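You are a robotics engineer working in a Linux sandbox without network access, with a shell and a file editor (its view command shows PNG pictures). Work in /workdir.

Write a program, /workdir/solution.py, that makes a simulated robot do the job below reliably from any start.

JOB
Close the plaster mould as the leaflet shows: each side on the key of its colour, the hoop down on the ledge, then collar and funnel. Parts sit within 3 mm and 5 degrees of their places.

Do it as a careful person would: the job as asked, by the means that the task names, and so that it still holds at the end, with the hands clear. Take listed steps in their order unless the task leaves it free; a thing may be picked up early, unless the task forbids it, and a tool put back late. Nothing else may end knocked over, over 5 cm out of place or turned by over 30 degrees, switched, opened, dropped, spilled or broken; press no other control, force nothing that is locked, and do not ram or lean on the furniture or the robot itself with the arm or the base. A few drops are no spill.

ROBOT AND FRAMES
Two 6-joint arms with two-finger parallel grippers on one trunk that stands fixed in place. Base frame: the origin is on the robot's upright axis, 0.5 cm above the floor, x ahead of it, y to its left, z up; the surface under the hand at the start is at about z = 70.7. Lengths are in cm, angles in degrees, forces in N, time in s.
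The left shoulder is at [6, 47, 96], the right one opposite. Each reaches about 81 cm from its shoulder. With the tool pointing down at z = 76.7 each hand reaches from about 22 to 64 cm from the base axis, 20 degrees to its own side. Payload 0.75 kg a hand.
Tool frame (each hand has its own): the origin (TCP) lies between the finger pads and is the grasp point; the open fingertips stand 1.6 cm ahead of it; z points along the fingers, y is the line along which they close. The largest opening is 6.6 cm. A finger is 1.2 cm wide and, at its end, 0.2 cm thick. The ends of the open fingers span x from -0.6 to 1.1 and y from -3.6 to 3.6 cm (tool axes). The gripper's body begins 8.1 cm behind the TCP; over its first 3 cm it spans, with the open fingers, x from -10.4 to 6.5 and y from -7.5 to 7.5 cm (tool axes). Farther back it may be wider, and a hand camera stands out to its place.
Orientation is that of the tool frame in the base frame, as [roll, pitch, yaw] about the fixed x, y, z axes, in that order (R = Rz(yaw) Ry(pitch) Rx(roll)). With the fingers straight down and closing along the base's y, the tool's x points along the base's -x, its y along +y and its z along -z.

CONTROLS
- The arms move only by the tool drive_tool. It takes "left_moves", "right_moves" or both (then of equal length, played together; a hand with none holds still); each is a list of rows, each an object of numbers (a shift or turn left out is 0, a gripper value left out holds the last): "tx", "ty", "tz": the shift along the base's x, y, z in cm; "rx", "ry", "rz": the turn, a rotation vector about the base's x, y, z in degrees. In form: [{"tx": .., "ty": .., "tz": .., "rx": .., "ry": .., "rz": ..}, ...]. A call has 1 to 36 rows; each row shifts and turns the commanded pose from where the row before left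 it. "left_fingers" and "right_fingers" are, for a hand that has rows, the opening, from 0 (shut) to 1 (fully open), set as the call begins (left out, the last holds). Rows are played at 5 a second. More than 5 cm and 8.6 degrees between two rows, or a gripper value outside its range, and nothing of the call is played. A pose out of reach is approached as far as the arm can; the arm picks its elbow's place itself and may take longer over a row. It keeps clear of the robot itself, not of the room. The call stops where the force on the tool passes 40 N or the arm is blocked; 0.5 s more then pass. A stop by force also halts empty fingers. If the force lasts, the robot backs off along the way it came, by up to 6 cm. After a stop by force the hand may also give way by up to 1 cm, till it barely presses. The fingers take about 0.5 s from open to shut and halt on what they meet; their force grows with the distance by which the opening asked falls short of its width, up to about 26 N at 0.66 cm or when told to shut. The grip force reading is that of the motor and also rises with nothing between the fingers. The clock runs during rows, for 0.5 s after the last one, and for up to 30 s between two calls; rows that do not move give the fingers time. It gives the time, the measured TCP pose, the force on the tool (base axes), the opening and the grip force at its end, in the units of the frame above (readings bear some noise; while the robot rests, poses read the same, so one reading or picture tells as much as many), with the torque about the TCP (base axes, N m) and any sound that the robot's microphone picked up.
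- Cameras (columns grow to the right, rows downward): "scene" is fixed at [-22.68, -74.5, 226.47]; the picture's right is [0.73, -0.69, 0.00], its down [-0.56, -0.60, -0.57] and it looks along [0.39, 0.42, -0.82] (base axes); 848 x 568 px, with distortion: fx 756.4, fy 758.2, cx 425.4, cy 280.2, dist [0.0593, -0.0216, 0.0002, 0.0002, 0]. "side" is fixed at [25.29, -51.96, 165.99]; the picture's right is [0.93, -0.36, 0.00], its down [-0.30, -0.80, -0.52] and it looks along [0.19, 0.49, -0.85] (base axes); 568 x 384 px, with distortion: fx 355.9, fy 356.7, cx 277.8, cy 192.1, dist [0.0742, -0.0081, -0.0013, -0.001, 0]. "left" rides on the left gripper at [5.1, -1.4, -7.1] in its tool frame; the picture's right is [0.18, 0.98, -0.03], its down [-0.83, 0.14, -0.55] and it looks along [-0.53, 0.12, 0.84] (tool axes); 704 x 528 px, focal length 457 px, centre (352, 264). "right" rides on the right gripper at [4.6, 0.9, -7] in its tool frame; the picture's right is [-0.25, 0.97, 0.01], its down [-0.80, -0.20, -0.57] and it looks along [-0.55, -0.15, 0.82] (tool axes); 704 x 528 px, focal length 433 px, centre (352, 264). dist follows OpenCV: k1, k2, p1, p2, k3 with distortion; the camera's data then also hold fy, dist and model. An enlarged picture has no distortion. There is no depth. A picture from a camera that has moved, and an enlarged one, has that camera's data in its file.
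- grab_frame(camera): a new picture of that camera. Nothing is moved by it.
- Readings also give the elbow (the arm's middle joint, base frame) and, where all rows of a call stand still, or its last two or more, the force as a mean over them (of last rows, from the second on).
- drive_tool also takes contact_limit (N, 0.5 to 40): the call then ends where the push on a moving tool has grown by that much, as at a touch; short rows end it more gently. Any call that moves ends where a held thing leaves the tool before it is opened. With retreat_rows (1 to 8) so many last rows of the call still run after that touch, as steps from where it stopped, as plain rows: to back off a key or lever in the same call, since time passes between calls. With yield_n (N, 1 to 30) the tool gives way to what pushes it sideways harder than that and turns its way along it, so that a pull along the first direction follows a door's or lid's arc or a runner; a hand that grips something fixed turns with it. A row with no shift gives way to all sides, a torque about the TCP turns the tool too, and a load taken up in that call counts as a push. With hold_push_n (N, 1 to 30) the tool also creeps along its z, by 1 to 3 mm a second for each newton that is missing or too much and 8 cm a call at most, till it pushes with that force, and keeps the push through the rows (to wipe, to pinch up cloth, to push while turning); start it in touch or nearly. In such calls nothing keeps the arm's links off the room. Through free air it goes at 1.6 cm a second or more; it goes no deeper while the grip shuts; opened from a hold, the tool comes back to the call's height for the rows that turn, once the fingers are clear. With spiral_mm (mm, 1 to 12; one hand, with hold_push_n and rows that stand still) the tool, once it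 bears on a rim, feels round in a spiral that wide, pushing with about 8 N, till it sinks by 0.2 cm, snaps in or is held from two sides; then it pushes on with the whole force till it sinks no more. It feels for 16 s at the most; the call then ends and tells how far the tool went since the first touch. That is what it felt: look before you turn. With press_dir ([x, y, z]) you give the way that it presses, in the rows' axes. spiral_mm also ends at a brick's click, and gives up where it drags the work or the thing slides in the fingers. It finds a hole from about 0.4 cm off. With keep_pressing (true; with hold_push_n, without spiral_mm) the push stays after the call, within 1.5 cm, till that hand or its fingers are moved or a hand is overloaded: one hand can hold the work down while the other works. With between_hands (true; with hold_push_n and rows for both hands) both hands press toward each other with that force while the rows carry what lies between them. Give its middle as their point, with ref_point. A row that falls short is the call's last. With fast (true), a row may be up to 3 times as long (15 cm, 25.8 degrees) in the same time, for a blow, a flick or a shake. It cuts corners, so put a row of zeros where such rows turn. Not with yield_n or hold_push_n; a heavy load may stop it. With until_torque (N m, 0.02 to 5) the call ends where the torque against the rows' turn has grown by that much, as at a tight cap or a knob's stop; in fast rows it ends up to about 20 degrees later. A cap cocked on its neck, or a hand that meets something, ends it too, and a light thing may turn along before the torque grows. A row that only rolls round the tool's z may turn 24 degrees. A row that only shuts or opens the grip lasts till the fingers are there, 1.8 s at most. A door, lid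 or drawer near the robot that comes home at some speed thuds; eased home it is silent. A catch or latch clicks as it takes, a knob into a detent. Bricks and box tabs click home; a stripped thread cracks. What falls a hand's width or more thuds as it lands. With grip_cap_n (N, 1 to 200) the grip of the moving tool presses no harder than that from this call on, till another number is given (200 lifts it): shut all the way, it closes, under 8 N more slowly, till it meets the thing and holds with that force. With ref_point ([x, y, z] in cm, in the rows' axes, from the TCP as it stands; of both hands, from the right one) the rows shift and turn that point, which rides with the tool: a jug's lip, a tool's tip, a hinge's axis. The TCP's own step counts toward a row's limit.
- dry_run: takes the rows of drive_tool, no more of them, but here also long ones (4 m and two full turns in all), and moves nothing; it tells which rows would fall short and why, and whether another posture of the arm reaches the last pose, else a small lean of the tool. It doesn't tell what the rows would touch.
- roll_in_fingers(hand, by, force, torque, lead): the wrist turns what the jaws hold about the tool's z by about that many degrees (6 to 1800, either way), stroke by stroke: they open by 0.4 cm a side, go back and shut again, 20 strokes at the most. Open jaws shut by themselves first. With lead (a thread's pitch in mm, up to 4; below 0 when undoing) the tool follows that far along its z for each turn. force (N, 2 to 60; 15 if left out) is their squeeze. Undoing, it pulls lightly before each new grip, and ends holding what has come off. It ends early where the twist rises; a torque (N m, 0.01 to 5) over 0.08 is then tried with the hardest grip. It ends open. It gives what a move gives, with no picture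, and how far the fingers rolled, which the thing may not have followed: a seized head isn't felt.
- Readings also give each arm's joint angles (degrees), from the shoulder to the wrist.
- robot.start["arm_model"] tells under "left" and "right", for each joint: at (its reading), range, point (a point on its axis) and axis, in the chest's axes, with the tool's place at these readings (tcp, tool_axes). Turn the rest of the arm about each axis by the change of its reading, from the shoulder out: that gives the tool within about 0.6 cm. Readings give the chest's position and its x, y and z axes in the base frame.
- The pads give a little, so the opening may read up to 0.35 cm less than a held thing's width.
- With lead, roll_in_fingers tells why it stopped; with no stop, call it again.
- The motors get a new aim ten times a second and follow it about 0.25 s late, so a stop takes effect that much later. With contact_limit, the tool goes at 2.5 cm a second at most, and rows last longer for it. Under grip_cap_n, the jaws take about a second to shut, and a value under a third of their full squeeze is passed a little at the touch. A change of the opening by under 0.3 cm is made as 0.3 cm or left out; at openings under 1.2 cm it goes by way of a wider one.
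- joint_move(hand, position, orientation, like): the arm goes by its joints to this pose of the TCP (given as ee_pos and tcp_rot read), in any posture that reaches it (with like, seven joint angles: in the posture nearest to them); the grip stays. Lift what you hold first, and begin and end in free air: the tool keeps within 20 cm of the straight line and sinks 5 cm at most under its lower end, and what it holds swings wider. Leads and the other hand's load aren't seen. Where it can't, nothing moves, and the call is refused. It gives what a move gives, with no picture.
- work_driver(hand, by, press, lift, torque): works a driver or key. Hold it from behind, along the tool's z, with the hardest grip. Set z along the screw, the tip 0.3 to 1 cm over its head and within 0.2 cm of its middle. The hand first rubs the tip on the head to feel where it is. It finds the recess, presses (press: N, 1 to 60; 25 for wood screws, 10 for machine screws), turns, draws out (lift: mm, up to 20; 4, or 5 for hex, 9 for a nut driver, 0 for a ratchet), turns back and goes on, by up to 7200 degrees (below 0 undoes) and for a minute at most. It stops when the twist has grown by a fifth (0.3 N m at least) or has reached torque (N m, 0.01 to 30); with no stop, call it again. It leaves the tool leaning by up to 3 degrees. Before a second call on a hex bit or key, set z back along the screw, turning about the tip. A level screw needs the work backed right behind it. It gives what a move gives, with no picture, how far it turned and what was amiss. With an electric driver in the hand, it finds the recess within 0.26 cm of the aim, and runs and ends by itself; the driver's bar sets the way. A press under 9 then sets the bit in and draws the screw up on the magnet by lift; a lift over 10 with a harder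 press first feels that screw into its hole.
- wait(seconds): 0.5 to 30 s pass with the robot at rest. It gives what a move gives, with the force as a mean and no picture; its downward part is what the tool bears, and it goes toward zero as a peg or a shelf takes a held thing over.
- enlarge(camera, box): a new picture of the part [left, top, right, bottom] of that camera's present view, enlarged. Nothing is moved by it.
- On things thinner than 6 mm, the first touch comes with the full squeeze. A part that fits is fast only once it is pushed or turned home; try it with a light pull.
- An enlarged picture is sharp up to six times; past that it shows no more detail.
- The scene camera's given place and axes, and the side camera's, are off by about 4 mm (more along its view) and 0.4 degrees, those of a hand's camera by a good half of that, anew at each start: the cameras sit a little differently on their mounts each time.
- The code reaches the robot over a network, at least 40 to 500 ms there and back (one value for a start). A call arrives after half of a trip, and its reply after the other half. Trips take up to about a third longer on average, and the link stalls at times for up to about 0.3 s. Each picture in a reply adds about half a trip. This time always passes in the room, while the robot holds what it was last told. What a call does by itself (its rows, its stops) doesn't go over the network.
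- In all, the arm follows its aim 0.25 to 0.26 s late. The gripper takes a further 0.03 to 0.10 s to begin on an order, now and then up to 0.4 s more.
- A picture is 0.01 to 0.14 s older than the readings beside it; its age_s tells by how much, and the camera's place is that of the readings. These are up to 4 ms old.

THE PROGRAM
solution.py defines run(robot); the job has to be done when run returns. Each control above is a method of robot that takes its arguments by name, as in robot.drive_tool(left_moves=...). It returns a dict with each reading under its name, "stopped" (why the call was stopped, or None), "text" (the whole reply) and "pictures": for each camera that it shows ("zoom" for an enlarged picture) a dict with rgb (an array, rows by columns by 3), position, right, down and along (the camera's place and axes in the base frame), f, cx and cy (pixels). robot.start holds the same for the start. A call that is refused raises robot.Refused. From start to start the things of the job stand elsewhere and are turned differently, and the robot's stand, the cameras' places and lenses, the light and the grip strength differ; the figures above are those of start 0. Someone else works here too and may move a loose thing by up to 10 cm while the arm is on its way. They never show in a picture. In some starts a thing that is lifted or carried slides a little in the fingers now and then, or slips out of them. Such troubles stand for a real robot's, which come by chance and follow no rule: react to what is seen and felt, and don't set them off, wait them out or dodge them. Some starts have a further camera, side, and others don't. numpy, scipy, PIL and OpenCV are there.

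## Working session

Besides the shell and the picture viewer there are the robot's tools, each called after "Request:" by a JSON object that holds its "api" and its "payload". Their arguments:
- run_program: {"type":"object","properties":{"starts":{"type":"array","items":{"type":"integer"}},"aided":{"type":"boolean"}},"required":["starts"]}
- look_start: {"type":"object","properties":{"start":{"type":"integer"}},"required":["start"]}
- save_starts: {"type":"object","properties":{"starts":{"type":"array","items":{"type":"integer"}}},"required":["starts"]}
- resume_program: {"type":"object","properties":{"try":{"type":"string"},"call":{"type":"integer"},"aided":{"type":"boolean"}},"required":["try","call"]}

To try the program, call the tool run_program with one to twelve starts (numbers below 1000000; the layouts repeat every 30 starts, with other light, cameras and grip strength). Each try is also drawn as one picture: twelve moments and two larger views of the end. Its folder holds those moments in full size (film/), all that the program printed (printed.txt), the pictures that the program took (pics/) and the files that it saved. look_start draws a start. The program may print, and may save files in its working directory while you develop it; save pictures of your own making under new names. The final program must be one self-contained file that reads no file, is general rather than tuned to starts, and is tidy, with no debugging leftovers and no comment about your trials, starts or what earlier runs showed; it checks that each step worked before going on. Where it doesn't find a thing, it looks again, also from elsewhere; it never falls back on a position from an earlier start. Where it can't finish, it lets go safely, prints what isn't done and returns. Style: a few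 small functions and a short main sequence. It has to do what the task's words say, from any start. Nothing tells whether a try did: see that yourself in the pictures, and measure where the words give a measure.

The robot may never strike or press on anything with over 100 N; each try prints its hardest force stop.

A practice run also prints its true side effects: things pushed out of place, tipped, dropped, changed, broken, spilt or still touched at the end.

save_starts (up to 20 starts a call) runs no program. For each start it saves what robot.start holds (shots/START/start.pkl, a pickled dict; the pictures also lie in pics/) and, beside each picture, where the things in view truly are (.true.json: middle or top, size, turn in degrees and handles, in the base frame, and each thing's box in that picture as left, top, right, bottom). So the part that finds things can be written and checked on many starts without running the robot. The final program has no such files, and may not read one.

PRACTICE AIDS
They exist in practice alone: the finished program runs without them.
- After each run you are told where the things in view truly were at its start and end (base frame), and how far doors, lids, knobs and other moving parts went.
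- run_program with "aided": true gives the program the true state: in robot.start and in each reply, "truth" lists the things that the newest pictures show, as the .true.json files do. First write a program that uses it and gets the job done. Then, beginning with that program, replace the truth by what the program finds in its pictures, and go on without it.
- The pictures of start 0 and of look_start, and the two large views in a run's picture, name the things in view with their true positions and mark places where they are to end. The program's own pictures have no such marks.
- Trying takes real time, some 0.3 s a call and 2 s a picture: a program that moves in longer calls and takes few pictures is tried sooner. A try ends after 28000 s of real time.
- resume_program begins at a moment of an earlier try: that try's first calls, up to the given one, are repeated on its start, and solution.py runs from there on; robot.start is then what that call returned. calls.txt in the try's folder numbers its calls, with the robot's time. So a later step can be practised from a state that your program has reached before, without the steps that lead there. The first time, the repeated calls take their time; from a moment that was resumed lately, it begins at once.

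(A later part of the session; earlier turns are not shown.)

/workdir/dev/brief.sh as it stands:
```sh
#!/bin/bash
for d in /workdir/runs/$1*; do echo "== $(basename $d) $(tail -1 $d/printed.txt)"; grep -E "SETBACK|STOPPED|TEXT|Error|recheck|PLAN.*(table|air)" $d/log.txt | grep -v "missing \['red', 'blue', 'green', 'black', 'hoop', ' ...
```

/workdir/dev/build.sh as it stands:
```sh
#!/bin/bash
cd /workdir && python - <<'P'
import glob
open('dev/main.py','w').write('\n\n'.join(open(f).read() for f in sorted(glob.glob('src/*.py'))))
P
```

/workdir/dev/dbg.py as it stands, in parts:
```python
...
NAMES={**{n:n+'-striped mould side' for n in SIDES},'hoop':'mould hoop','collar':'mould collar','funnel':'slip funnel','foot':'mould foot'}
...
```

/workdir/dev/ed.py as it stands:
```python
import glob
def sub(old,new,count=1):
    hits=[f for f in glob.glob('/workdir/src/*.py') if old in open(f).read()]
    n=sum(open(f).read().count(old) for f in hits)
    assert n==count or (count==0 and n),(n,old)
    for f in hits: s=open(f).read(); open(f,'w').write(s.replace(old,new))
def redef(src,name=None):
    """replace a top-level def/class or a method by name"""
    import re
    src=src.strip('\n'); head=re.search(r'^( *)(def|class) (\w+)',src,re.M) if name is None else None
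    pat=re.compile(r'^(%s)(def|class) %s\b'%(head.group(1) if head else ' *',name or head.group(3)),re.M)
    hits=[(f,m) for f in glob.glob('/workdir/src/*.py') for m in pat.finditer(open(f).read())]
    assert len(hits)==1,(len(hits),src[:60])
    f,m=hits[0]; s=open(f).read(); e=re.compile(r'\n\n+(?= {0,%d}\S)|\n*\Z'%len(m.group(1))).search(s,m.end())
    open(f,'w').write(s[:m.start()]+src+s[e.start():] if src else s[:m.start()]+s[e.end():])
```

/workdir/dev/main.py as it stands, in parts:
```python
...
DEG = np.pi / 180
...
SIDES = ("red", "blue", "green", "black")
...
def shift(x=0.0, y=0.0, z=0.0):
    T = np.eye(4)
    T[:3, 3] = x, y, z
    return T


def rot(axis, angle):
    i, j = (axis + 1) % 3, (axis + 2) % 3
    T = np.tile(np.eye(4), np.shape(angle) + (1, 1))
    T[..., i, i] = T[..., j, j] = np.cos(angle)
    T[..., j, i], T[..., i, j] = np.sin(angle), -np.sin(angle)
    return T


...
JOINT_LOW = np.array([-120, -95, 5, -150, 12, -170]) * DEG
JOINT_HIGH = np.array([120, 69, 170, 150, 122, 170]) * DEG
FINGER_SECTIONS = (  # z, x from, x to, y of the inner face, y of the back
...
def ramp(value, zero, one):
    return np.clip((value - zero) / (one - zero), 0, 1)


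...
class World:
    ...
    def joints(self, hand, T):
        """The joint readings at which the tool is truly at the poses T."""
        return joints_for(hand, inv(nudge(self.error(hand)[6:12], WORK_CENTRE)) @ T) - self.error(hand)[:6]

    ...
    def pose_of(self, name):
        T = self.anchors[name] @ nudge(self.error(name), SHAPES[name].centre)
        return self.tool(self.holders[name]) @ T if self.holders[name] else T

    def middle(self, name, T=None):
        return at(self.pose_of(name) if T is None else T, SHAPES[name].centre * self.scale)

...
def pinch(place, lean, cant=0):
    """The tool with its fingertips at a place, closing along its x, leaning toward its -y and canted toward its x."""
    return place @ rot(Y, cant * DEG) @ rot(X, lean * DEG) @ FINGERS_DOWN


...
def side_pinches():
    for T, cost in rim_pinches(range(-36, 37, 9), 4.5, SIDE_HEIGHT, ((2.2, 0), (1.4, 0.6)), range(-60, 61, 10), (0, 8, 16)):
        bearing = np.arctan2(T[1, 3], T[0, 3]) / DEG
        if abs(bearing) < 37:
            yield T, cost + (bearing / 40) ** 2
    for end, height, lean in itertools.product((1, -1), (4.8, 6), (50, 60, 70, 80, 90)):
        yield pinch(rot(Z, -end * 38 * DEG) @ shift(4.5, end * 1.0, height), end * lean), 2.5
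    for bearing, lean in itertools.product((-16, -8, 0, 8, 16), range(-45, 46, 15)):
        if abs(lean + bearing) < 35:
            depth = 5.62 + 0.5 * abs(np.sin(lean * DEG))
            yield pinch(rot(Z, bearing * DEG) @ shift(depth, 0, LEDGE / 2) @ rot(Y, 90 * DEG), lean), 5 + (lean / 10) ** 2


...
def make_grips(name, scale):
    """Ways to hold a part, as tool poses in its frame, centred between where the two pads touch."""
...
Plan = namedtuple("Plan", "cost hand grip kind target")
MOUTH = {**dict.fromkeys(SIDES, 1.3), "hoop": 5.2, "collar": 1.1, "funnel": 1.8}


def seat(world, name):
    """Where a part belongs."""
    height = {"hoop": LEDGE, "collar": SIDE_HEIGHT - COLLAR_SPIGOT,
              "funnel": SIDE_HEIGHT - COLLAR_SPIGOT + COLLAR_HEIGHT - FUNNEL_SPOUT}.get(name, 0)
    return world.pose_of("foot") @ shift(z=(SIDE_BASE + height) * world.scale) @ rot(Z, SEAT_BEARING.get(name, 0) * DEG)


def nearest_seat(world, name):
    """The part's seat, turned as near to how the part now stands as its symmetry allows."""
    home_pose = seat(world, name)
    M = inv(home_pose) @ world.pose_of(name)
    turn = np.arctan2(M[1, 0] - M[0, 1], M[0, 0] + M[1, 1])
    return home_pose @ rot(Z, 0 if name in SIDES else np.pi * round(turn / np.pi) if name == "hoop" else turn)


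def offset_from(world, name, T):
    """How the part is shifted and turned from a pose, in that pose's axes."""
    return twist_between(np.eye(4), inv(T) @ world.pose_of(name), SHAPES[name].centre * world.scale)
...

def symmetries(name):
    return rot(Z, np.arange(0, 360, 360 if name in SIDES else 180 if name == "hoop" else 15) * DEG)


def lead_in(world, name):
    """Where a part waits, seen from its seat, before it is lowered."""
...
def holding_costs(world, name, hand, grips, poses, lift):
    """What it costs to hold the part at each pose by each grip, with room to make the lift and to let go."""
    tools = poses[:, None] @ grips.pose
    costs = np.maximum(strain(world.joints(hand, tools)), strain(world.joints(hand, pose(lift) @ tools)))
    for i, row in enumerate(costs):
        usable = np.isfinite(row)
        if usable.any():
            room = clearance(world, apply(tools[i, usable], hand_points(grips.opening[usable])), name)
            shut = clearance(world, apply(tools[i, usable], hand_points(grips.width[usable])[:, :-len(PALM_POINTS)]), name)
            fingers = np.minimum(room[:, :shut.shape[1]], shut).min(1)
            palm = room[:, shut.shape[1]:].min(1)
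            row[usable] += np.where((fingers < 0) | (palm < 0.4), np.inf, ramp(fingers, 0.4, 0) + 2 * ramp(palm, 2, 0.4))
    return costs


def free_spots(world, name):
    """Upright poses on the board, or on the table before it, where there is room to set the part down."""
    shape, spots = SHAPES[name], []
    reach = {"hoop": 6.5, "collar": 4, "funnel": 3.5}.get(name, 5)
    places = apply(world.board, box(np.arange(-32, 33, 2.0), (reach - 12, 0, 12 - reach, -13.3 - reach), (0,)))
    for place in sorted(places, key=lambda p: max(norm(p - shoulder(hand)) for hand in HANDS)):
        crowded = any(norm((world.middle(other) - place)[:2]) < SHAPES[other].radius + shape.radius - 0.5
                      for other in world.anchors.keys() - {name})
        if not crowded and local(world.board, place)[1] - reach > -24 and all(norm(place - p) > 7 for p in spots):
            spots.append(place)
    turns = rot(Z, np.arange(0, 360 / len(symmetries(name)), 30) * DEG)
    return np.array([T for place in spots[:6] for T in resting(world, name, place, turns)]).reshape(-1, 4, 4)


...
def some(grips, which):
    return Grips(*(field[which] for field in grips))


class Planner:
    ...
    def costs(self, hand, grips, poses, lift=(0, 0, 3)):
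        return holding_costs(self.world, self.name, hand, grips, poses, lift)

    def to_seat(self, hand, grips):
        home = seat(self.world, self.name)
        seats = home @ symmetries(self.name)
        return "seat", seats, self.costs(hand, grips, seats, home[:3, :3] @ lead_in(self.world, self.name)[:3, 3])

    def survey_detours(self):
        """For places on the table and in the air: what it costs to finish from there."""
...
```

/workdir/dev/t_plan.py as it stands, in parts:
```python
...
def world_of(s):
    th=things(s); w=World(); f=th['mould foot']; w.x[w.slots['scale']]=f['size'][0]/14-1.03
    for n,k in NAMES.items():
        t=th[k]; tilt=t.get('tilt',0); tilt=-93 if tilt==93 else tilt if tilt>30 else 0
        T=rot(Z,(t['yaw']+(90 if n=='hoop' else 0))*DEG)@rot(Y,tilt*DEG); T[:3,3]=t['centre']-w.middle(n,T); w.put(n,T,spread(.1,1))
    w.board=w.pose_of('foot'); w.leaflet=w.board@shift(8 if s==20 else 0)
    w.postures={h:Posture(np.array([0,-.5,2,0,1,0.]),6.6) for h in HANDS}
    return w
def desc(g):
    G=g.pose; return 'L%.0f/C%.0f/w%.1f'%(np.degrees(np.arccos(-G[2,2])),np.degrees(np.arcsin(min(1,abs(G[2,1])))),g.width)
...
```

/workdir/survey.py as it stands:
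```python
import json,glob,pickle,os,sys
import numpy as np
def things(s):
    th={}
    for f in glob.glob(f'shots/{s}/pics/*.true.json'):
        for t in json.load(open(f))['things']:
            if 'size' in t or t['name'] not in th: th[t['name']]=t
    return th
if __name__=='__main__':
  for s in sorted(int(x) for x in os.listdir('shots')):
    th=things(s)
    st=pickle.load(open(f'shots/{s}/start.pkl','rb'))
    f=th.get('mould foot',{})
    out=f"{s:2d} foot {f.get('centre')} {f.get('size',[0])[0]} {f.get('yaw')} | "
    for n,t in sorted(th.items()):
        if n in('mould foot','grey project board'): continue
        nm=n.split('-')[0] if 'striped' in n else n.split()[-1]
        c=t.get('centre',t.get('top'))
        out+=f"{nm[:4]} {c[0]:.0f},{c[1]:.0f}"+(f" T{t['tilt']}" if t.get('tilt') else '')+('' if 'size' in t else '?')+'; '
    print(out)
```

```bash
cd /workdir && export OMP_NUM_THREADS=1 OPENBLAS_NUM_THREADS=1 && python - <<'E'
import sys,pickle; sys.path.insert(0,'dev'); sys.path.insert(0,'.')
from t_plan import *
G=make_grips('hoop',1.0)
for s in (15,2,32,28,16,19):
    w=world_of(s); print(s,w.middle('foot'),things(s)['mould foot']['yaw'])
    for h in HANDS:
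      for yaw in (0,4*SIGN[h]):
        q=w.joints(h,seat(w,'hoop')@rot(Z,yaw*DEG)@G.pose)/DEG
        print('  ',h,yaw,sorted({(int(desc(some(G,i))[1:].split('/')[0]),round(q[i,1],1).item(),round(q[i,2])) for i in range(len(q)) if q[i,2]>15})[:7])
for s in (0,1,2,3,4,5,6,7,8):
    a,b=things(s),things(s+30); print(s,[(np.array(a[k]['centre'])-b[k]['centre']).round(0)[:2].tolist() for k in NAMES.values()])
print(pickle.load(open('shots/0/start.pkl','rb'))['arm_model']['left'])
E
```

```text
15 [61.4 -3.3 73.7] -84.0
   left 0 [(40, 77.3, 16), (45, 72.1, 29), (45, 73.3, 26), (50, 70.5, 35), (50, 70.9, 33), (55, 70.1, 38), (55, 70.1, 39)]
   left 4 [(35, 72.7, 24), (40, 68.3, 35), (40, 69.6, 31), (45, 66.3, 41), (45, 67.0, 39), (50, 65.5, 46), (50, 65.7, 44)]
   right 0 []
   right -4 [(40, 75.4, 20), (45, 73.2, 27), (45, 73.8, 25), (50, 72.7, 31), (50, 72.8, 30), (55, 72.9, 32), (55, 73.2, 33)]
2 [60.8  3.7 73.8] -97.0
   left 0 []
   left 4 [(35, 75.7, 17), (40, 72.2, 27), (40, 73.1, 24), (45, 71.2, 31), (45, 71.5, 30), (50, 71.1, 33), (50, 71.2, 34)]
   right 0 [(40, 71.2, 29), (40, 73.1, 24), (45, 68.7, 36), (45, 69.5, 34), (50, 67.6, 41), (50, 67.9, 39), (55, 67.5, 43)]
   right -4 [(35, 68.8, 31), (35, 70.9, 26), (40, 65.7, 40), (40, 66.7, 37), (45, 64.1, 46), (45, 64.7, 44), (50, 63.5, 50)]
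32 [60.8  3.7 73.8] -97.0
   left 0 []
   left 4 [(35, 75.7, 17), (40, 72.2, 27), (40, 73.1, 24), (45, 71.2, 31), (45, 71.5, 30), (50, 71.1, 33), (50, 71.2, 34)]
   right 0 [(40, 71.2, 29), (40, 73.1, 24), (45, 68.7, 36), (45, 69.5, 34), (50, 67.6, 41), (50, 67.9, 39), (55, 67.5, 43)]
   right -4 [(35, 68.8, 31), (35, 70.9, 26), (40, 65.7, 40), (40, 66.7, 37), (45, 64.1, 46), (45, 64.7, 44), (50, 63.5, 50)]
28 [60.  -2.7 73.2] -95.0
   left 0 []
   left 4 [(50, 77.5, 22), (50, 78.9, 18), (55, 76.4, 27), (55, 76.6, 25), (60, 76.5, 29), (60, 76.7, 29), (65, 77.4, 30)]
   right 0 [(20, 70.4, 24), (25, 65.5, 35), (25, 67.0, 32), (30, 62.9, 42), (30, 63.8, 40), (35, 61.4, 47), (35, 61.9, 45)]
   right -4 [(15, 72.9, 18), (20, 65.2, 34), (20, 67.3, 30), (25, 61.7, 43), (25, 62.9, 40), (30, 59.5, 49), (30, 60.3, 47)]
16 [61.5  6.1 74.2] -83.0
   left 0 [(20, 65.5, 32), (20, 67.5, 28), (25, 62.2, 40), (25, 63.3, 37), (30, 60.1, 46), (30, 60.8, 44), (35, 58.9, 51)]
   left 4 [(15, 66.2, 30), (15, 69.3, 23), (20, 61.7, 40), (20, 63.2, 36), (25, 58.8, 47), (25, 59.8, 44), (30, 57.0, 52)]
   right 0 []
   right -4 []
19 [58.7  3.7 74. ] -88.0
   left 0 [(15, 69.3, 24), (20, 64.3, 35), (20, 65.8, 31), (25, 61.5, 42), (25, 62.5, 39), (30, 59.8, 47), (30, 60.4, 45)]
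   left 4 [(10, 73.0, 16), (15, 64.5, 34), (15, 66.6, 29), (20, 60.7, 42), (20, 62.0, 39), (25, 58.3, 48), (25, 59.1, 46)]
   right 0 [(45, 76.1, 21), (50, 73.8, 28), (50, 74.4, 26), (55, 73.3, 32), (55, 73.4, 31), (60, 73.6, 33), (60, 73.8, 34)]
   right -4 [(35, 73.6, 21), (40, 69.4, 32), (40, 70.6, 29), (45, 67.7, 38), (45, 68.2, 36), (50, 67.1, 42), (50, 67.2, 40)]
0 [[0.0, 0.0], [0.0, 0.0], [0.0, 0.0], [0.0, 0.0], [0.0, 0.0], [0.0, 0.0], [0.0, 0.0], [0.0, 0.0]]
1 [[0.0, 0.0], [0.0, 0.0], [0.0, 0.0], [0.0, 0.0], [0.0, 0.0], [0.0, 0.0], [0.0, 0.0], [0.0, 0.0]]
2 [[0.0, 0.0], [0.0, 0.0], [0.0, 0.0], [0.0, 0.0], [0.0, 0.0], [0.0, 0.0], [0.0, 0.0], [0.0, 0.0]]
3 [[0.0, 0.0], [0.0, 0.0], [0.0, 0.0], [0.0, 0.0], [0.0, 0.0], [0.0, 0.0], [0.0, 0.0], [0.0, 0.0]]
4 [[0.0, 0.0], [0.0, 0.0], [0.0, 0.0], [0.0, 0.0], [0.0, 0.0], [0.0, 0.0], [0.0, 0.0], [0.0, 0.0]]
5 [[0.0, 0.0], [0.0, 0.0], [0.0, 0.0], [0.0, 0.0], [0.0, 0.0], [0.0, 0.0], [0.0, 0.0], [0.0, 0.0]]Traceback (most recent call last):
  File "<stdin>", line 11, in <module>
KeyError: 'mould foot'
```

```bash
cd /workdir && export OMP_NUM_THREADS=1 OPENBLAS_NUM_THREADS=1 && python - <<'E'
import sys,pickle; sys.path.insert(0,'dev')
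from ed import *
sub("""    for end, height, lean in itertools.product((1, -1), (4.8, 6), (50, 60, 70, 80, 90)):
        yield pinch(rot(Z, -end * 38 * DEG) @ shift(4.5, end * 1.0, height), end * lean), 2.5
""","""    for end, height, lean, cant, depth in itertools.product((1, -1), (4.5, 5.6), range(45, 121, 15), (0, 10), (0.6, 1.1)):
        place = rot(Z, -end * 38 * DEG) @ shift(4.5, 0, height + max(lean - 90, 0) / 25) @ rot(Z, -end * cant * DEG)
        yield pinch(place @ shift(y=end * depth), end * lean), 3.6 - depth + cant / 10 + ((lean - 80) / 50) ** 2
""")
sub("np.where((fingers < 0) | (palm < 0.4), np.inf, ramp(fingers, 0.4, 0) + 2 * ramp(palm, 2, 0.4))","np.where((fingers < -0.1) | (palm < 0.4), np.inf, 2 * (ramp(fingers, 0.4, -0.1) + ramp(palm, 2, 0.4)))")
sub("JOINT_HIGH = np.array([120, 69,","JOINT_HIGH = np.array([120, 70,")
redef('''
def nearest_seat(world, name):
    """The part's seat, turned as near to how the part now stands as is allowed."""
    home_pose = seat(world, name)
    M = inv(home_pose) @ world.pose_of(name)
    turn = 0 if name in SIDES else np.arctan2(M[1, 0] - M[0, 1], M[0, 0] + M[1, 1])
    if name == "hoop":
        turn = np.clip(turn, *np.pi * round(turn / np.pi) + HOOP_PLAY * np.array([-1, 1]))
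    return home_pose @ rot(Z, turn)
''')
redef('''
def seat_turns(name):
    """The ways in which a part may be turned in its seat, with their costs."""
    if name == "hoop":
        play = np.tile([0, -0.5, 0.5, -1, 1], 2)
        return rot(Z, np.repeat([0, np.pi], 5) + play * HOOP_PLAY), 3 * np.abs(play)
    turns = np.arange(0, 360, 360 if name in SIDES else 15) * DEG
    return rot(Z, turns), 0 * turns
''','symmetries')
sub('''"collar": 1.1, "funnel": 1.8}
''','''"collar": 1.1, "funnel": 1.8}
HOOP_PLAY = 2.5 * DEG
''')
redef('''
    def to_seat(self, hand, grips):
        home_pose, (turns, costs) = seat(self.world, self.name), seat_turns(self.name)
        lift = home_pose[:3, :3] @ lead_in(self.world, self.name)[:3, 3]
        return "seat", home_pose @ turns, self.costs(hand, grips, home_pose @ turns, lift) + costs[:, None]
''')
sub("rot(Z, np.arange(0, 360 / len(symmetries(name)), 30) * DEG)",'rot(Z, np.arange(0, 360, 30) * DEG)')
E
dev/build.sh; (python dev/t_plan.py 15 20 26 2 19 21 &  python dev/t_plan.py 16 28 1 5 7 25; wait)
```

```text
15: |red 5.9 rL10>TABLE rL40 |blue 8.7 lL40>TABLE lL60 |gree 6.2 lL10>TABLE rL40 |blac 4.9 rL34/C16 |hoop 9.9 lL15>TABLE lL55 |coll 1.8 rL40 |funn 1.2 rL40 27s
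16: |red 21.7 rL90/C90>AIR lL10>TABLE rL60 |blue 8.1 lL52/C16 |gree 4.4 lL25/C16 |blac 8.5 rL40>TABLE lL40 |hoop 1.4 lL35 |coll 6.4 rL20>TABLE lL40 |funn 5.5 rL10>TABLE lL40 49s
20: |red 1.1 rL20 |blue 1.2 lL30 |gree 14.8 lL90>AIR rL20 |blac 6.0 lL20>TABLE rL10 |hoop 0.2 lL30 |coll 0.7 rL20 |funn 0.4 rL20 23s
26: |red 7.8 rL50>TABLE rL20 |blue 6.3 rL60 |gree 13.9 lL90>AIR rL20 |blac 1.7 rL20 |hoop 6.2 lL20>TABLE rL40 |coll 0.7 rL20 |funn 0.4 rL20 19s
28: |red 2.6 rL40 |blue 7.9 lL40>TABLE lL50 |gree 5.9 lL10>TABLE rL40 |blac 9.9 rL30>TABLE rL25/C16 |hoop 9.4 lL20>AIR rL40 |coll 1.7 rL40 |funn 1.1 rL40 27s
1: |red 0.9 rL20 |blue 6.7 lL30>TABLE lL40 |gree 11.6 lL75>TABLE rL20 |blac 1.2 rL10 |hoop 4.9 lL10>TABLE lL40 |coll 0.6 rL20 |funn 0.3 rL20 19s
2: |red 7.3 rL10>TABLE rL60 |blue 5.8 lL10>TABLE lL40 |gree 4.6 lL25/C16 |blac 7.1 rL10>TABLE lL40 |hoop 10.8 lL50>TABLE rL50 |coll 5.6 rL50 |funn 3.8 rL50 27s
19: |red 2.2 rL50 |blue 7.4 lL75 |gree 2.8 rL50 |blac 6.0 lL40 |hoop 0.7 lL35 |coll 4.6 rL50 |funn 2.1 rL50 9s
5: |red 1.9 rL40 |blue 13.2 rL90/C90>AIR lL30 |gree 1.1 rL30 |blac 6.4 rL20>TABLE lL30 |hoop 0.0 lL30 |coll 1.4 rL30 |funn 0.9 rL30 22s
21: |red 1.7 rL40 |blue 5.6 rL10>TABLE lL40 |gree 4.0 lL31/C8 |blac 2.8 lL30 |hoop 2.8 lL50 |coll 1.8 rL40 |funn 1.9 rL40 12s
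7: |red 2.0 lL40 |blue 5.8 lL40 |gree 10.5 lL75>TABLE lL0 |blac 0.4 lL10 |hoop 0.0 lL30 |coll 6.8 rL40>TABLE lL10 |funn 4.2 rL0>TABLE lL0 38s
25: |red 5.1 lL10>TABLE rL20 |blue 0.5 lL10 |gree 0.8 rL20 |blac 13.2 rL90/C90>AIR lL10 |hoop 0.0 lL30 |coll 0.7 rL20 |funn 0.6 rL30 25s
```

Request:
{"api": "run_program", "payload": {"starts": [45,46,49,50,51,55,56,62], "aided": true}}

```text
start 45: the program ran to its end; ended at 553 s after 369 calls; force stops 0; side effects: none; picture: runs/017_start45/film.png
truly, at the start (base frame, cm): red-striped mould side middle [50.8, -15.8, 76.1], turned 135.0 degrees; blue-striped mould side middle [66.5, 9.5, 76.1], turned -96.0 degrees; green-striped mould side middle [49.9, 30.3, 76.1], turned -81.0 degrees; black-striped mould side middle [55.4, -40.7, 76.1], turned -79.0 degrees; mould hoop middle [62.0, 31.1, 73.0], turned -6.0 degrees; mould collar middle [68.6, -41.4, 73.2], turned 97.0 degrees; slip funnel middle [54.2, -31.5, 74.9], turned 153.0 degrees; mould foot middle [61.4, -3.3, 73.7], turned -84.0 degrees; grey project board middle [61.4, -3.3, 71.6], turned -84.0 degrees
truly, at the end (base frame, cm): red-striped mould side middle [64.5, -5.8, 78.6], turned -38.0 degrees; blue-striped mould side middle [63.9, -0.2, 78.6], turned 52.0 degrees; green-striped mould side middle [58.1, -0.8, 78.6], turned 141.0 degrees; black-striped mould side middle [58.8, -6.6, 78.6], turned -128.0 degrees; mould hoop middle [61.4, -3.3, 78.7], turned 7.0 degrees; mould collar middle [61.4, -3.3, 83.2], turned 166.0 degrees; slip funnel middle [61.4, -3.4, 85.9], turned -141.0 degrees; mould foot middle [61.4, -3.3, 73.7], turned -84.0 degrees; grey project board middle [61.4, -3.3, 71.6], turned -84.0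 degrees
truly, parts that move: middle desk unit top drawer slides from 0 (shut) to 313 (open) mm: 0 at the start, 0 to 0 on the way, 0 at the end; middle desk unit second drawer slides from 0 (shut) to 313 (open) mm: 42.5 at the start, 42.5 to 42.5 on the way, 42.5 at the end; middle desk unit third drawer slides from 0 (shut) to 313 (open) mm: 0 at the start, 0 to 0 on the way, 0 at the end; left desk unit second drawer slides from 0 (shut) to 313 (open) mm: 46.1 at the start, 46.1 to 46.1 on the way, 46.1 at the end
The mould is closed.
calls 369 pics 202 real 851 cpu 133 setbacks 0

start 46: the program ran to its end; ended at 673 s after 471 calls; force stops 0; side effects: none; picture: runs/017_start46/film.png
truly, at the start (base frame, cm): red-striped mould side middle [46.4, -11.9, 73.3], turned 149.0 degrees; blue-striped mould side middle [65.9, 20.3, 76.5], turned 145.0 degrees; green-striped mould side middle [48.4, 15.4, 76.5], turned 167.0 degrees; black-striped mould side middle [67.2, -8.6, 76.5], turned 91.0 degrees; mould hoop middle [59.5, 40.1, 73.4], turned 161.0 degrees; mould collar middle [62.6, -19.2, 73.8], turned 168.0 degrees; slip funnel middle [60.1, -34.6, 74.2], turned -69.0 degrees; mould foot middle [61.5, 6.1, 74.2], turned -83.0 degrees; grey project board middle [61.5, 6.1, 72.1], turned -83.0 degrees
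truly, at the end (base frame, cm): red-striped mould side middle [64.6, 3.7, 79.0], turned -38.0 degrees; blue-striped mould side middle [64.0, 9.3, 79.0], turned 51.0 degrees; green-striped mould side middle [58.3, 8.6, 79.0], turned 142.0 degrees; black-striped mould side middle [59.1, 3.0, 79.0], turned -128.0 degrees; mould hoop middle [61.6, 6.2, 79.1], turned 6.0 degrees; mould collar middle [61.5, 6.1, 83.5], turned 179.0 degrees; slip funnel middle [61.6, 6.0, 86.2], turned -94.0 degrees; mould foot middle [61.6, 6.1, 74.2], turned -83.0 degrees; grey project board middle [61.5, 6.1, 72.1], turned -83.0 degrees
truly, parts that move: middle desk unit top drawer slides from 0 (shut) to 313 (open) mm: 0 at the start, 0 to 0 on the way, 0 at the end; middle desk unit second drawer slides from 0 (shut) to 313 (open) mm: 0 at the start, 0 to 0 on the way, 0 at the end; middle desk unit third drawer slides from 0 (shut) to 313 (open) mm: 0 at the start, 0 to 0 on the way, 0 at the end; middle desk unit fourth drawer slides from 0 (shut) to 313 (open) mm: 0 at the start, 0 to 0 on the way, 0 at the end; left desk unit top drawer slides from 0 (shut) to 313 (open) mm: 0 at the start, 0 to 0 on the way, 0 at the end
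The mould is closed.
calls 471 pics 248 real 1026 cpu 177 setbacks 0

start 49: the program ran to its end; ended at 1104 s after 437 calls; force stops 0; side effects: mould blue on the floor; picture: runs/017_start49/film.png
truly, at the start (base frame, cm): red-striped mould side middle [50.0, -11.2, 76.4], turned -63.0 degrees; blue-striped mould side middle [40.6, 0.1, 73.3], turned 82.0 degrees; green-striped mould side middle [51.7, -17.7, 76.4], turned 150.0 degrees; black-striped mould side middle [50.2, 18.9, 76.4], turned 94.0 degrees; mould hoop middle [53.8, 37.6, 73.3], turned 128.0 degrees; mould collar middle [63.6, -18.3, 73.7], turned -100.0 degrees; slip funnel middle [53.6, -31.1, 75.2], turned -176.0 degrees; mould foot middle [58.7, 3.7, 74.0], turned -88.0 degrees; grey project board middle [58.7, 3.7, 71.9], turned -88.0 degrees
truly, at the end (base frame, cm): red-striped mould side middle [61.6, 0.7, 78.9], turned -43.0 degrees; blue-striped mould side middle [34.3, -29.7, 2.1], turned -119.0 degrees; green-striped mould side middle [51.7, -17.7, 76.4], turned 150.0 degrees; black-striped mould side middle [50.2, 18.9, 76.4], turned 94.0 degrees; mould hoop middle [53.8, 37.6, 73.3], turned 128.0 degrees; mould collar middle [63.6, -18.3, 73.7], turned -100.0 degrees; slip funnel middle [53.6, -31.1, 75.2], turned -176.0 degrees; mould foot middle [58.6, 3.6, 74.0], turned -88.0 degrees; grey project board middle [58.7, 3.7, 71.9], turned -88.0 degrees
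truly, parts that move: middle desk unit top drawer slides from 0 (shut) to 313 (open) mm: 0 at the start, 0 to 0 on the way, 0 at the end; middle desk unit second drawer slides from 0 (shut) to 313 (open) mm: 45 at the start, 44.2 to 45 on the way, 44.2 at the end; middle desk unit third drawer slides from 0 (shut) to 313 (open) mm: 47.9 at the start, 47.9 to 47.9 on the way, 47.9 at the end; middle desk unit fourth drawer slides from 0 (shut) to 313 (open) mm: 0 at the start, 0 to 0 on the way, 0 at the end
Setback: the left arm has no free way
Setback: the left arm has no free way
Setback: not every part was found
Setback: no grip brings the blue part to its place
Setback: no grip brings the blue part to its place
Setback: no grip brings the blue part to its place
Setback: no grip brings the blue part to its place
Setback: not every part was found
Setback: no grip brings the blue part to its place
Not seen in place: blue, green, black, hoop, collar, funnel
calls 437 pics 175 real 1434 cpu 642 setbacks 9

start 50: the program ran to its end; ended at 404 s after 247 calls; force stops 0; side effects: none; picture: runs/017_start50/film.png
truly, at the start (base frame, cm): red-striped mould side middle [56.5, -16.1, 76.4], turned -131.0 degrees; blue-striped mould side middle [40.1, -11.1, 76.4], turned -9.0 degrees; green-striped mould side middle [73.0, 20.9, 73.1], turned -135.0 degrees; black-striped mould side middle [55.6, 8.6, 76.4], turned 14.0 degrees; mould hoop middle [50.4, 25.6, 73.2], turned 126.0 degrees; mould collar middle [54.6, -25.7, 73.6], turned -34.0 degrees; slip funnel middle [40.1, -41.4, 74.5], turned -53.0 degrees; mould foot middle [50.6, -2.0, 73.9], turned -94.0 degrees; grey project board middle [50.6, -2.0, 71.8], turned -94.0 degrees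; middle desk unit top drawer middle [45.5, -1.1, 60.3], slid to 0.0 (shut 0.0, open 31.3); leaflet middle [75.8, -13.0, 84.5], turned -95.0 degrees
truly, at the end (base frame, cm): red-striped mould side middle [53.4, -5.1, 78.8], turned -49.0 degrees; blue-striped mould side middle [53.8, 0.7, 78.8], turned 42.0 degrees; green-striped mould side middle [73.0, 20.9, 73.1], turned -135.0 degrees; black-striped mould side middle [55.6, 8.6, 76.4], turned 14.0 degrees; mould hoop middle [50.4, 25.6, 73.2], turned 126.0 degrees; mould collar middle [54.6, -25.7, 73.6], turned -34.0 degrees; slip funnel middle [40.1, -41.4, 74.5], turned -53.0 degrees; mould foot middle [50.6, -2.0, 73.9], turned -94.0 degrees; grey project board middle [50.6, -2.0, 71.8], turned -94.0 degrees
truly, parts that move: middle desk unit top drawer slides from 0 (shut) to 313 (open) mm: 0 at the start, 0 to 0 on the way, 0 at the end; middle desk unit second drawer slides from 0 (shut) to 313 (open) mm: 0 at the start, 0 to 0 on the way, 0 at the end; middle desk unit third drawer slides from 0 (shut) to 313 (open) mm: 0 at the start, 0 to 0 on the way, 0 at the end; middle desk unit fourth drawer slides from 0 (shut) to 313 (open) mm: 0 at the start, 0 to 0 on the way, 0 at the end
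Setback: no grip brings the green part to its place
Setback: no grip brings the green part to its place
Setback: no grip brings the green part to its place
Setback: no grip brings the green part to its place
Setback: no grip brings the green part to its place
Setback: no grip brings the green part to its place
Setback: no grip brings the green part to its place
Setback: no grip brings the green part to its place
Not seen in place: green, black, hoop, collar, funnel
calls 247 pics 111 real 600 cpu 167 setbacks 8

start 51: the program ran to its end; ended at 525 s after 313 calls; force stops 0; side effects: none; picture: runs/017_start51/film.png
truly, at the start (base frame, cm): red-striped mould side middle [43.5, -18.9, 75.7], turned -120.0 degrees; blue-striped mould side middle [48.8, -12.7, 75.7], turned -89.0 degrees; green-striped mould side middle [62.9, 17.3, 75.7], turned 72.0 degrees; black-striped mould side middle [49.7, 16.6, 75.7], turned -110.0 degrees; mould hoop middle [55.4, 39.7, 72.1], turned 5.0 degrees; mould collar middle [61.7, -24.1, 72.8], turned 141.0 degrees; slip funnel middle [45.0, -39.0, 74.0], turned -109.0 degrees; mould foot middle [58.0, 1.7, 73.1], turned -96.0 degrees; grey project board middle [58.0, 1.7, 70.8], turned -96.0 degrees
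truly, at the end (base frame, cm): red-striped mould side middle [60.8, -1.8, 78.4], turned -51.0 degrees; blue-striped mould side middle [61.6, 4.4, 78.4], turned 38.0 degrees; green-striped mould side middle [55.4, 5.1, 78.4], turned 129.0 degrees; black-striped mould side middle [54.7, -1.1, 78.4], turned -141.0 degrees; mould hoop middle [58.1, 1.7, 78.6], turned 174.0 degrees; mould collar middle [58.0, 1.7, 83.4], turned -175.0 degrees; slip funnel middle [58.0, 1.7, 86.4], turned 28.0 degrees; mould foot middle [58.1, 1.7, 73.1], turned -96.0 degrees; grey project board middle [58.0, 1.7, 70.8], turned -96.0 degrees
truly, parts that move: middle desk unit third drawer slides from 0 (shut) to 313 (open) mm: 0 at the start, 0 to 0 on the way, 0 at the end; middle desk unit top drawer slides from 0 (shut) to 313 (open) mm: 0 at the start, 0 to 0 on the way, 0 at the end; middle desk unit fourth drawer slides from 0 (shut) to 313 (open) mm: 0 at the start, 0 to 0 on the way, 0 at the end; left desk unit second drawer slides from 0 (shut) to 313 (open) mm: 58.5 at the start, 58.5 to 58.5 on the way, 58.5 at the end
The mould is closed.
calls 313 pics 185 real 769 cpu 108 setbacks 0

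start 55: the program ran to its end; ended at 619 s after 376 calls; force stops 0; side effects: none; picture: runs/017_start55/film.png
truly, at the start (base frame, cm): red-striped mould side middle [52.0, 14.9, 76.3], turned 118.0 degrees; blue-striped mould side middle [41.2, 13.8, 76.3], turned 162.0 degrees; green-striped mould side middle [36.6, -8.9, 76.3], turned -124.0 degrees; black-striped mould side middle [53.8, -41.7, 73.0], turned -88.0 degrees; mould hoop middle [40.3, 37.7, 73.2], turned -161.0 degrees; mould collar middle [51.6, -21.7, 73.6], turned -176.0 degrees; slip funnel middle [32.8, -32.3, 74.6], turned -85.0 degrees; mould foot middle [47.8, 2.4, 73.9], turned -87.0 degrees; grey project board middle [47.8, 2.4, 71.8], turned -87.0 degrees; middle desk unit top drawer middle [37.2, 2.4, 60.4], slid to 5.5 (shut 0.0, open 31.3)
truly, at the end (base frame, cm): red-striped mould side middle [50.8, -0.4, 78.7], turned -43.0 degrees; blue-striped mould side middle [50.6, 5.3, 78.7], turned 48.0 degrees; green-striped mould side middle [44.9, 5.1, 78.7], turned 138.0 degrees; black-striped mould side middle [45.2, -0.7, 78.7], turned -132.0 degrees; mould hoop middle [47.9, 2.3, 78.8], turned -177.0 degrees; mould collar middle [47.9, 2.4, 83.3], turned -94.0 degrees; slip funnel middle [32.8, -32.3, 74.6], turned -85.0 degrees; mould foot middle [47.8, 2.4, 73.9], turned -87.0 degrees; grey project board middle [47.8, 2.4, 71.8], turned -87.0 degrees
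truly, parts that move: middle desk unit top drawer slides from 0 (shut) to 313 (open) mm: 55 at the start, 55 to 55 on the way, 55 at the end; left desk unit third drawer slides from 0 (shut) to 313 (open) mm: 0 at the start, 0 to 0 on the way, 0 at the end
Setback: the funnel part isn't in the fingers
Setback: the funnel part isn't where it was expected
Setback: the right arm has no free way
Setback: the right arm has no free way
Setback: the right arm has no free way
Not seen in place: funnel
calls 376 pics 198 real 851 cpu 124 setbacks 7

start 56: the program ran to its end; ended at 558 s after 295 calls; force stops 5, the hardest at 51 N; side effects: the hand isn't clear of mould green; picture: runs/017_start56/film.png
truly, at the start (base frame, cm): red-striped mould side middle [61.3, 4.3, 76.5], turned 99.0 degrees; blue-striped mould side middle [46.6, -18.7, 76.5], turned -10.0 degrees; green-striped mould side middle [37.8, 10.8, 73.3], turned -61.0 degrees; black-striped mould side middle [61.9, -22.5, 76.5], turned -170.0 degrees; mould hoop middle [57.3, 27.7, 73.3], turned 131.0 degrees; mould collar middle [58.5, -34.1, 73.7], turned -127.0 degrees; slip funnel middle [47.1, -44.2, 75.2], turned -5.0 degrees; mould foot middle [56.4, -9.1, 74.1], turned -95.0 degrees; grey project board middle [56.4, -9.1, 71.9], turned -95.0 degrees
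truly, at the end (base frame, cm): red-striped mould side middle [58.9, -12.3, 79.0], turned -50.0 degrees; blue-striped mould side middle [59.5, -6.5, 79.0], turned 40.0 degrees; green-striped mould side middle [37.8, 10.8, 73.3], turned -61.0 degrees; black-striped mould side middle [61.9, -22.5, 76.5], turned -170.0 degrees; mould hoop middle [57.3, 27.7, 73.3], turned 131.0 degrees; mould collar middle [58.5, -34.1, 73.7], turned -127.0 degrees; slip funnel middle [47.1, -44.2, 75.2], turned -5.0 degrees; middle desk unit top drawer middle [51.3, -8.2, 60.5], slid to 0.0 (shut 0.0, open 31.3); mould foot middle [56.4, -9.1, 74.1], turned -95.0 degrees; grey project board middle [56.4, -9.1, 71.9], turned -95.0 degrees; middle desk unit second drawer middle [50.9, -8.2, 53.7], slid to 0.0 (shut 0.0, open 31.3); middle desk unit third drawer middle [45.0, -7.7, 45.8], slid to 5.57 (shut 0.0, open 31.3); middle desk unit fourth drawer middle [50.3, -8.1, 36.6], slid to 0.0 (shut 0.0, open 31.3)
truly, parts that move: middle desk unit top drawer slides from 0 (shut) to 313 (open) mm: 0 at the start, 0 to 0 on the way, 0 at the end; middle desk unit second drawer slides from 0 (shut) to 313 (open) mm: 0 at the start, 0 to 0 on the way, 0 at the end; middle desk unit third drawer slides from 0 (shut) to 313 (open) mm: 55.7 at the start, 55.7 to 55.7 on the way, 55.7 at the end; middle desk unit fourth drawer slides from 0 (shut) to 313 (open) mm: 0 at the start, 0 to 0 on the way, 0 at the end
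Setback: the fingers didn't close on the red part
Setback: the fingers didn't close on the green part
Setback: the right arm was stopped: stopped in row 12 (right hand): the force on the tool passed its limit at 41 N (the readings are from after the stop) (forearm on the robot's body); the commanded pose is now the measured one
Setback: the right arm was stopped: stopped in row 3 (right hand): the force on the tool passed its limit at 51 N (the readings are from after the stop); the commanded pose is now the measured one
Setback: the fingers didn't close on the green part
Setback: the right arm was stopped: stopped in row 3 (right hand): the force on the tool passed its limit at 42 N (the readings are from after the stop); the commanded pose is now the measured one
Setback: the right arm was stopped: stopped in row 5 (right hand): the force on the tool passed its limit at 46 N (the readings are from after the stop); the commanded pose is now the measured one
Setback: the right arm was stopped: stopped in row 2 (right hand): the force on the tool passed its limit at 43 N (the readings are from after the stop); the commanded pose is now the measured one
Not seen in place: green, black, hoop, collar, funnel
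calls 295 pics 110 real 571 cpu 74 setbacks 8

start 62: the program ran to its end; ended at 740 s after 531 calls; force stops 0; side effects: none; picture: runs/017_start62/film.png
truly, at the start (base frame, cm): red-striped mould side middle [48.2, -14.3, 76.2], turned -168.0 degrees; blue-striped mould side middle [47.4, 8.4, 75.9], turned -90.0 degrees; green-striped mould side middle [48.2, 17.5, 75.9], turned 73.0 degrees; black-striped mould side middle [56.6, -16.6, 76.2], turned 177.0 degrees; mould hoop middle [62.1, 36.6, 73.1], turned -79.0 degrees; mould collar middle [63.7, -28.7, 73.5], turned -39.0 degrees; slip funnel middle [46.0, -29.2, 74.9], turned -10.0 degrees; mould foot middle [60.8, 3.7, 73.8], turned -97.0 degrees; grey project board middle [60.8, 3.7, 71.7], turned -97.0 degrees
truly, at the end (base frame, cm): red-striped mould side middle [63.3, 0.5, 78.6], turned -51.0 degrees; blue-striped mould side middle [63.9, 6.1, 78.6], turned 38.0 degrees; green-striped mould side middle [58.3, 6.9, 78.6], turned 127.0 degrees; black-striped mould side middle [57.7, 1.2, 78.6], turned -141.0 degrees; mould hoop middle [60.8, 3.8, 78.8], turned -4.0 degrees; mould collar middle [60.8, 3.7, 83.2], turned 92.0 degrees; slip funnel middle [60.9, 3.8, 85.9], turned -79.0 degrees; mould foot middle [60.8, 3.7, 73.8], turned -97.0 degrees; grey project board middle [60.8, 3.7, 71.7], turned -97.0 degrees
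truly, parts that move: middle desk unit top drawer slides from 0 (shut) to 313 (open) mm: 0 at the start, 0 to 0 on the way, 0 at the end; middle desk unit second drawer slides from 0 (shut) to 313 (open) mm: 0 at the start, 0 to 0 on the way, 0 at the end; middle desk unit third drawer slides from 0 (shut) to 313 (open) mm: 51.2 at the start, 51.2 to 51.2 on the way, 51.2 at the end; middle desk unit fourth drawer slides from 0 (shut) to 313 (open) mm: 0 at the start, 0 to 0 on the way, 0 at the end; left desk unit top drawer slides from 0 (shut) to 313 (open) mm: 0 at the start, 0 to 0 on the way, 0 at the end; left desk unit second drawer slides from 0 (shut) to 313 (open) mm: 31 at the start, 31 to 31 on the way, 31 at the end
Setback: the right arm was stopped: stopped in row 5 (right hand): the held thing left the tool; the commanded pose is now the measured one
Setback: the right arm was stopped: stopped in row 4 (right hand): the held thing left the tool; the commanded pose is now the measured one
Setback: the funnel part isn't in the fingers
The mould is closed.
calls 531 pics 264 real 1105 cpu 192 setbacks 5
```

```bash
cd /workdir; sed -i 's/|PLAN.\*(table|air)//' dev/brief.sh; dev/brief.sh 017 6
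```

```text
== 017_start45 calls 369 pics 202 real 851 cpu 133 setbacks 0
== 017_start46 calls 471 pics 248 real 1026 cpu 177 setbacks 0
== 017_start49 calls 437 pics 175 real 1434 cpu 642 setbacks 9
[58 101s] TEXT left hand out of reach, approached as far as the arm can: row 15 (row 15: the arm would meet the robot's body; short by 0.6 cm and 2.0 
[63 106s] TEXT left hand out of reach, approached as far as the arm can: row 2 (row 2: the arm would meet the robot's body; short by 0.4 cm and 0.0 de
[66 112s] TEXT left hand out of reach, approached as far as the arm can: row 6 (row 6: the arm would meet the robot's body; short by 0.5 cm and 1.0 de
[89 145s] TEXT left hand out of reach, approached as far as the arm can: row 3 (row 3: the arm would meet the robot's body; short by 0.9 cm and 4.0 de
[90 147s] TEXT left hand out of reach, approached as far as the arm can: row 5 (row 5: the arm would meet the robot's body; short by 0.3 cm and 3.0 de
[91 148s] TEXT left hand out of reach, approached as far as the arm can: row 5 (row 5: the arm would meet the robot's body; short by 0.5 cm and 4.0 de
== 017_start50 calls 247 pics 111 real 600 cpu 167 setbacks 8
[89 119s] SETBACK plan no grip brings the green part to its place
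[113 157s] recheck missing []
[113 157s] SETBACK plan no grip brings the green part to its place
[135 195s] recheck missing []
[135 195s] SETBACK plan no grip brings the green part to its place
[157 232s] recheck missing []
== 017_start51 calls 313 pics 185 real 769 cpu 108 setbacks 0
== 017_start55 calls 376 pics 198 real 851 cpu 124 setbacks 7
[284 408s] TEXT right hand out of reach, approached as far as the arm can: row 12 (row 12: the arm would meet the robot's body; short by 1.2 cm and 3.
[303 459s] TEXT right hand out of reach, approached as far as the arm can: row 13 (row 13: the arm would meet the robot's body; short by 0.5 cm and 1.
[304 462s] TEXT right hand out of reach, approached as far as the arm can: row 12 (row 12: the arm would meet the robot's body; short by 0.4 cm and 1.
[310 470s] SETBACK look the funnel part isn't in the fingers
[311 475s] TEXT right hand out of reach, approached as far as the arm can: row 9 (row 9: joint 2 at its end (1 is at the shoulder); short by 0.8 cm an
[314 475s] SETBACK look the funnel part isn't where it was expected
== 017_start56 calls 295 pics 110 real 571 cpu 74 setbacks 8
[38 77s] TEXT right hand out of reach, approached as far as the arm can: row 3 (row 3: the arm would meet the robot's body; short by 0.7 cm and 0.0 de
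[61 118s] SETBACK close_mould the fingers didn't close on the red part
[85 148s] recheck missing []
[170 289s] TEXT right hand out of reach, approached as far as the arm can: row 16 (row 16: the arm would meet the robot's body; short by 0.6 cm and 2.
[175 295s] TEXT right hand out of reach, approached as far as the arm can: row 4 (row 4: the arm would meet the robot's body; short by 0.4 cm and 1.0 
[177 300s] TEXT right hand out of reach, approached as far as the arm can: row 8 (row 8: the arm would meet the robot's body; short by 0.5 cm and 1.0 
== 017_start62 calls 531 pics 264 real 1105 cpu 192 setbacks 5
[302 442s] STOPPED drive_tool stopped in row 5 (right hand): the held thing left the tool; the commanded pose is now the measured one
[302 442s] SETBACK follow the right arm was stopped: stopped in row 5 (right hand): the held thing left the tool; the commanded pose is now the measur
[305 444s] SETBACK look the collar part isn't where it was expected
[329 470s] recheck missing ['collar']
[345 507s] STOPPED drive_tool stopped in row 4 (right hand): the held thing left the tool; the commanded pose is now the measured one
[345 507s] SETBACK follow the right arm was stopped: stopped in row 4 (right hand): the held thing left the tool; the commanded pose is now the measur
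```

```bash
cd /workdir; grep -vE "look (red|hoop)" runs/017_start49/log.txt | sed -n '4,32p' | sed 's/out of reach, approached as far as the arm can//' | cut -c1-190; echo; grep -E "^(58|63|66|89|90|91) " runs/017_start49/moves.txt | cut -c1-150; grep -E "^(38|170|175|177) " runs/017_start56/moves.txt | cut -c1-150;  grep -E "^(284|303|304) " runs/017_start55/moves.txt | cut -c1-150
```

```text
[24 48s]  grip 2.02 33.1
[28 50s] PLAN red right seat 0.4 L51 C0 b-18 z5.9 w2.22 cam+
[55 79s] PLAN blue left table 9.7 L75 C0 b-30 z5.6 w2.08 cam-
[58 101s] TEXT left hand : row 15 (row 15: the arm would meet the robot's body; short by 0.6 cm and 2.0 degrees)
[62 103s]  look blue riscle 0.82/2.4 chg (-0.00 -0.04 0.02|0.0 0.2 0.1)  blue:0.09/-0/0
[63 106s] TEXT left hand : row 2 (row 2: the arm would meet the robot's body; short by 0.4 cm and 0.0 degrees)
[66 112s] TEXT left hand : row 6 (row 6: the arm would meet the robot's body; short by 0.5 cm and 1.0 degrees)
[72 118s]  look blue riscle 0.83/2.4 chg (0.00 -0.00 -0.00|0.0 0.0 0.0)  blue:0.08/-0/0
[80 133s]  grip 1.96 33.1
[84 136s]  look blue rilesc 0.82/2.1 chg (-0.08 0.03 -0.20|-3.1 -3.9 2.0)  blue:0.06/-0/0
[84 136s] PLAN blue left table 5.9 L74 C0 b-41 z5.2 w2.16 cam-
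[88 142s]  look blue lerisc 0.81/2.5 chg (0.08 0.00 0.07|-0.3 0.2 -0.3)  blue:0.03/0/1
[89 145s] TEXT left hand : row 3 (row 3: the arm would meet the robot's body; short by 0.9 cm and 4.0 degrees)
[90 147s] TEXT left hand : row 5 (row 5: the arm would meet the robot's body; short by 0.3 cm and 3.0 degrees)
[91 148s] TEXT left hand : row 5 (row 5: the arm would meet the robot's body; short by 0.5 cm and 4.0 degrees)
[92 150s] TEXT left hand : row 3 (row 3: joint 6 at its end (1 is at the shoulder); short by 0.9 cm and 6.0 degrees)
[93 150s] TEXT left hand : row 1 (row 1: joint 6 at its end (1 is at the shoulder); short by 0.4 cm and 3.0 degrees)
[94 151s] TEXT left hand : row 1 (row 1: joint 6 at its end (1 is at the shoulder); short by 0.4 cm and 3.0 degrees)
[95 152s] TEXT left hand : row 1 (row 1: joint 6 at its end (1 is at the shoulder); short by 0.3 cm and 3.0 degrees)
[96 153s] TEXT left hand : row 2 (row 2: joint 6 at its end (1 is at the shoulder); short by 0.5 cm and 3.0 degrees)
[97 155s] TEXT heard: thud
[98 156s] TEXT left hand : row 2 (row 2: joint 6 at its end (1 is at the shoulder); short by 0.7 cm and 4.0 degrees)
[98 156s] PLAN blue left seat 3.0 L30 C0 b32 z5.8 w2.09 cam-
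[98 156s] SETBACK travel the left arm has no free way
[100 160s] SETBACK travel the left arm has no free way
[104 171s] TEXT left hand : row 9 (row 9: the arm is stretched; short by 0.5 cm and 1.0 degrees)
[123 189s] recheck missing ['blue']
[133 212s] recheck missing ['blue']
[143 248s] recheck missing ['blue']

58 l [-71.  36. 108.  98.  32. -21.] miss [-0.06  0.79 -0.09  3.67 -0.62 -1.34] [-0.15 -0.51 -0.37] (4,) {} [-0.5, 2.9, 2.3]
63 l [-70.  42. 105. 102.  31. -25.] miss [ 0.9   5.37 -3.16  8.52 -1.46 -3.94] [ 0.68 -1.42 -2.66] (1.2, False) {} [-2.8, 3.9, 2.8]
66 l [-70.  42. 105. 102.  31. -25.] miss [ 0.4   4.87 -2.16  9.72 -0.66 -3.94] [ 0.37 -1.2  -2.46] (1.2, False) {} [-0.4, 4.1, 2.2]
89 l [ -77.   56.   88.   99.   63. -146.] miss [-1.47  6.37 -8.84 -8.06  9.72 13.11] [ 0.85  0.18 -0.67] (1.2, False) {} [1.2, -3.7, -4.3]
90 l [ -77.   56.   88.   99.   63. -146.] miss [ -1.47   8.37 -11.24  -9.66  12.02  16.41] [ 1.48  0.14 -1.02] (1.2, False) {} [-0.4, 4.7, 2.0]
91 l [ -77.   56.   88.   99.   63. -146.] miss [ -1.37  10.47 -13.94 -12.56  15.62  21.21] [ 2.57  0.39 -1.12] (1.2, False) {} [-0.5, 4.0, 1.1]
38 r [ 76.  36. 103. -65.  57. -45.] miss [ 3.7  -3.61  1.78  3.62  2.95 -1.14] [-2.82  0.19  2.04] (1.2, False) {} [1.3, 4.1, -3.9]
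170 r [  70.   41.   97. -107.   18.   14.] miss [ 0.    2.57 -1.96 -4.07 -2.82 -2.12] [-0.66  1.16 -1.53] (4,) {} [-1.2, -6.2, 8.9]
175 r [  69.   47.   92. -110.   18.   16.] miss [-0.45  7.2  -6.45 -7.26 -4.26 -2.21] [-0.21  2.62 -3.66] (1.2, False) {} [-1.2, -6.7, 8.7]
177 r [  69.   47.   92. -110.   18.   16.] miss [ 0.15  6.8  -7.05 -6.26 -4.06 -1.61] [-0.52  3.22 -2.97] (1.2, False) {} [-0.6, -4.4, 3.3]
284 r [ 84.  29. 150. -85.  68.  49.] miss [  9.95   0.59  28.52 -24.26  -2.03  29.18] [-3.57 -7.63 -1.12] (4,) {} [1.5, 3.8, -4.0]
303 r [  71.   38.  147. -100.   69.   56.] miss [ -0.03   0.81  22.2  -24.43   3.29  30.48] [-1.66 -7.17  0.07] (1.2, False) {} [0.4, 4.2, -3.7]
304 r [  71.   38.  147. -100.   69.   56.] miss [ -0.23  -1.09  26.   -27.13   0.89  33.48] [-1.92 -7.98  0.15] (1.2, False) {} [1.7, 3.4, -3.9]
```

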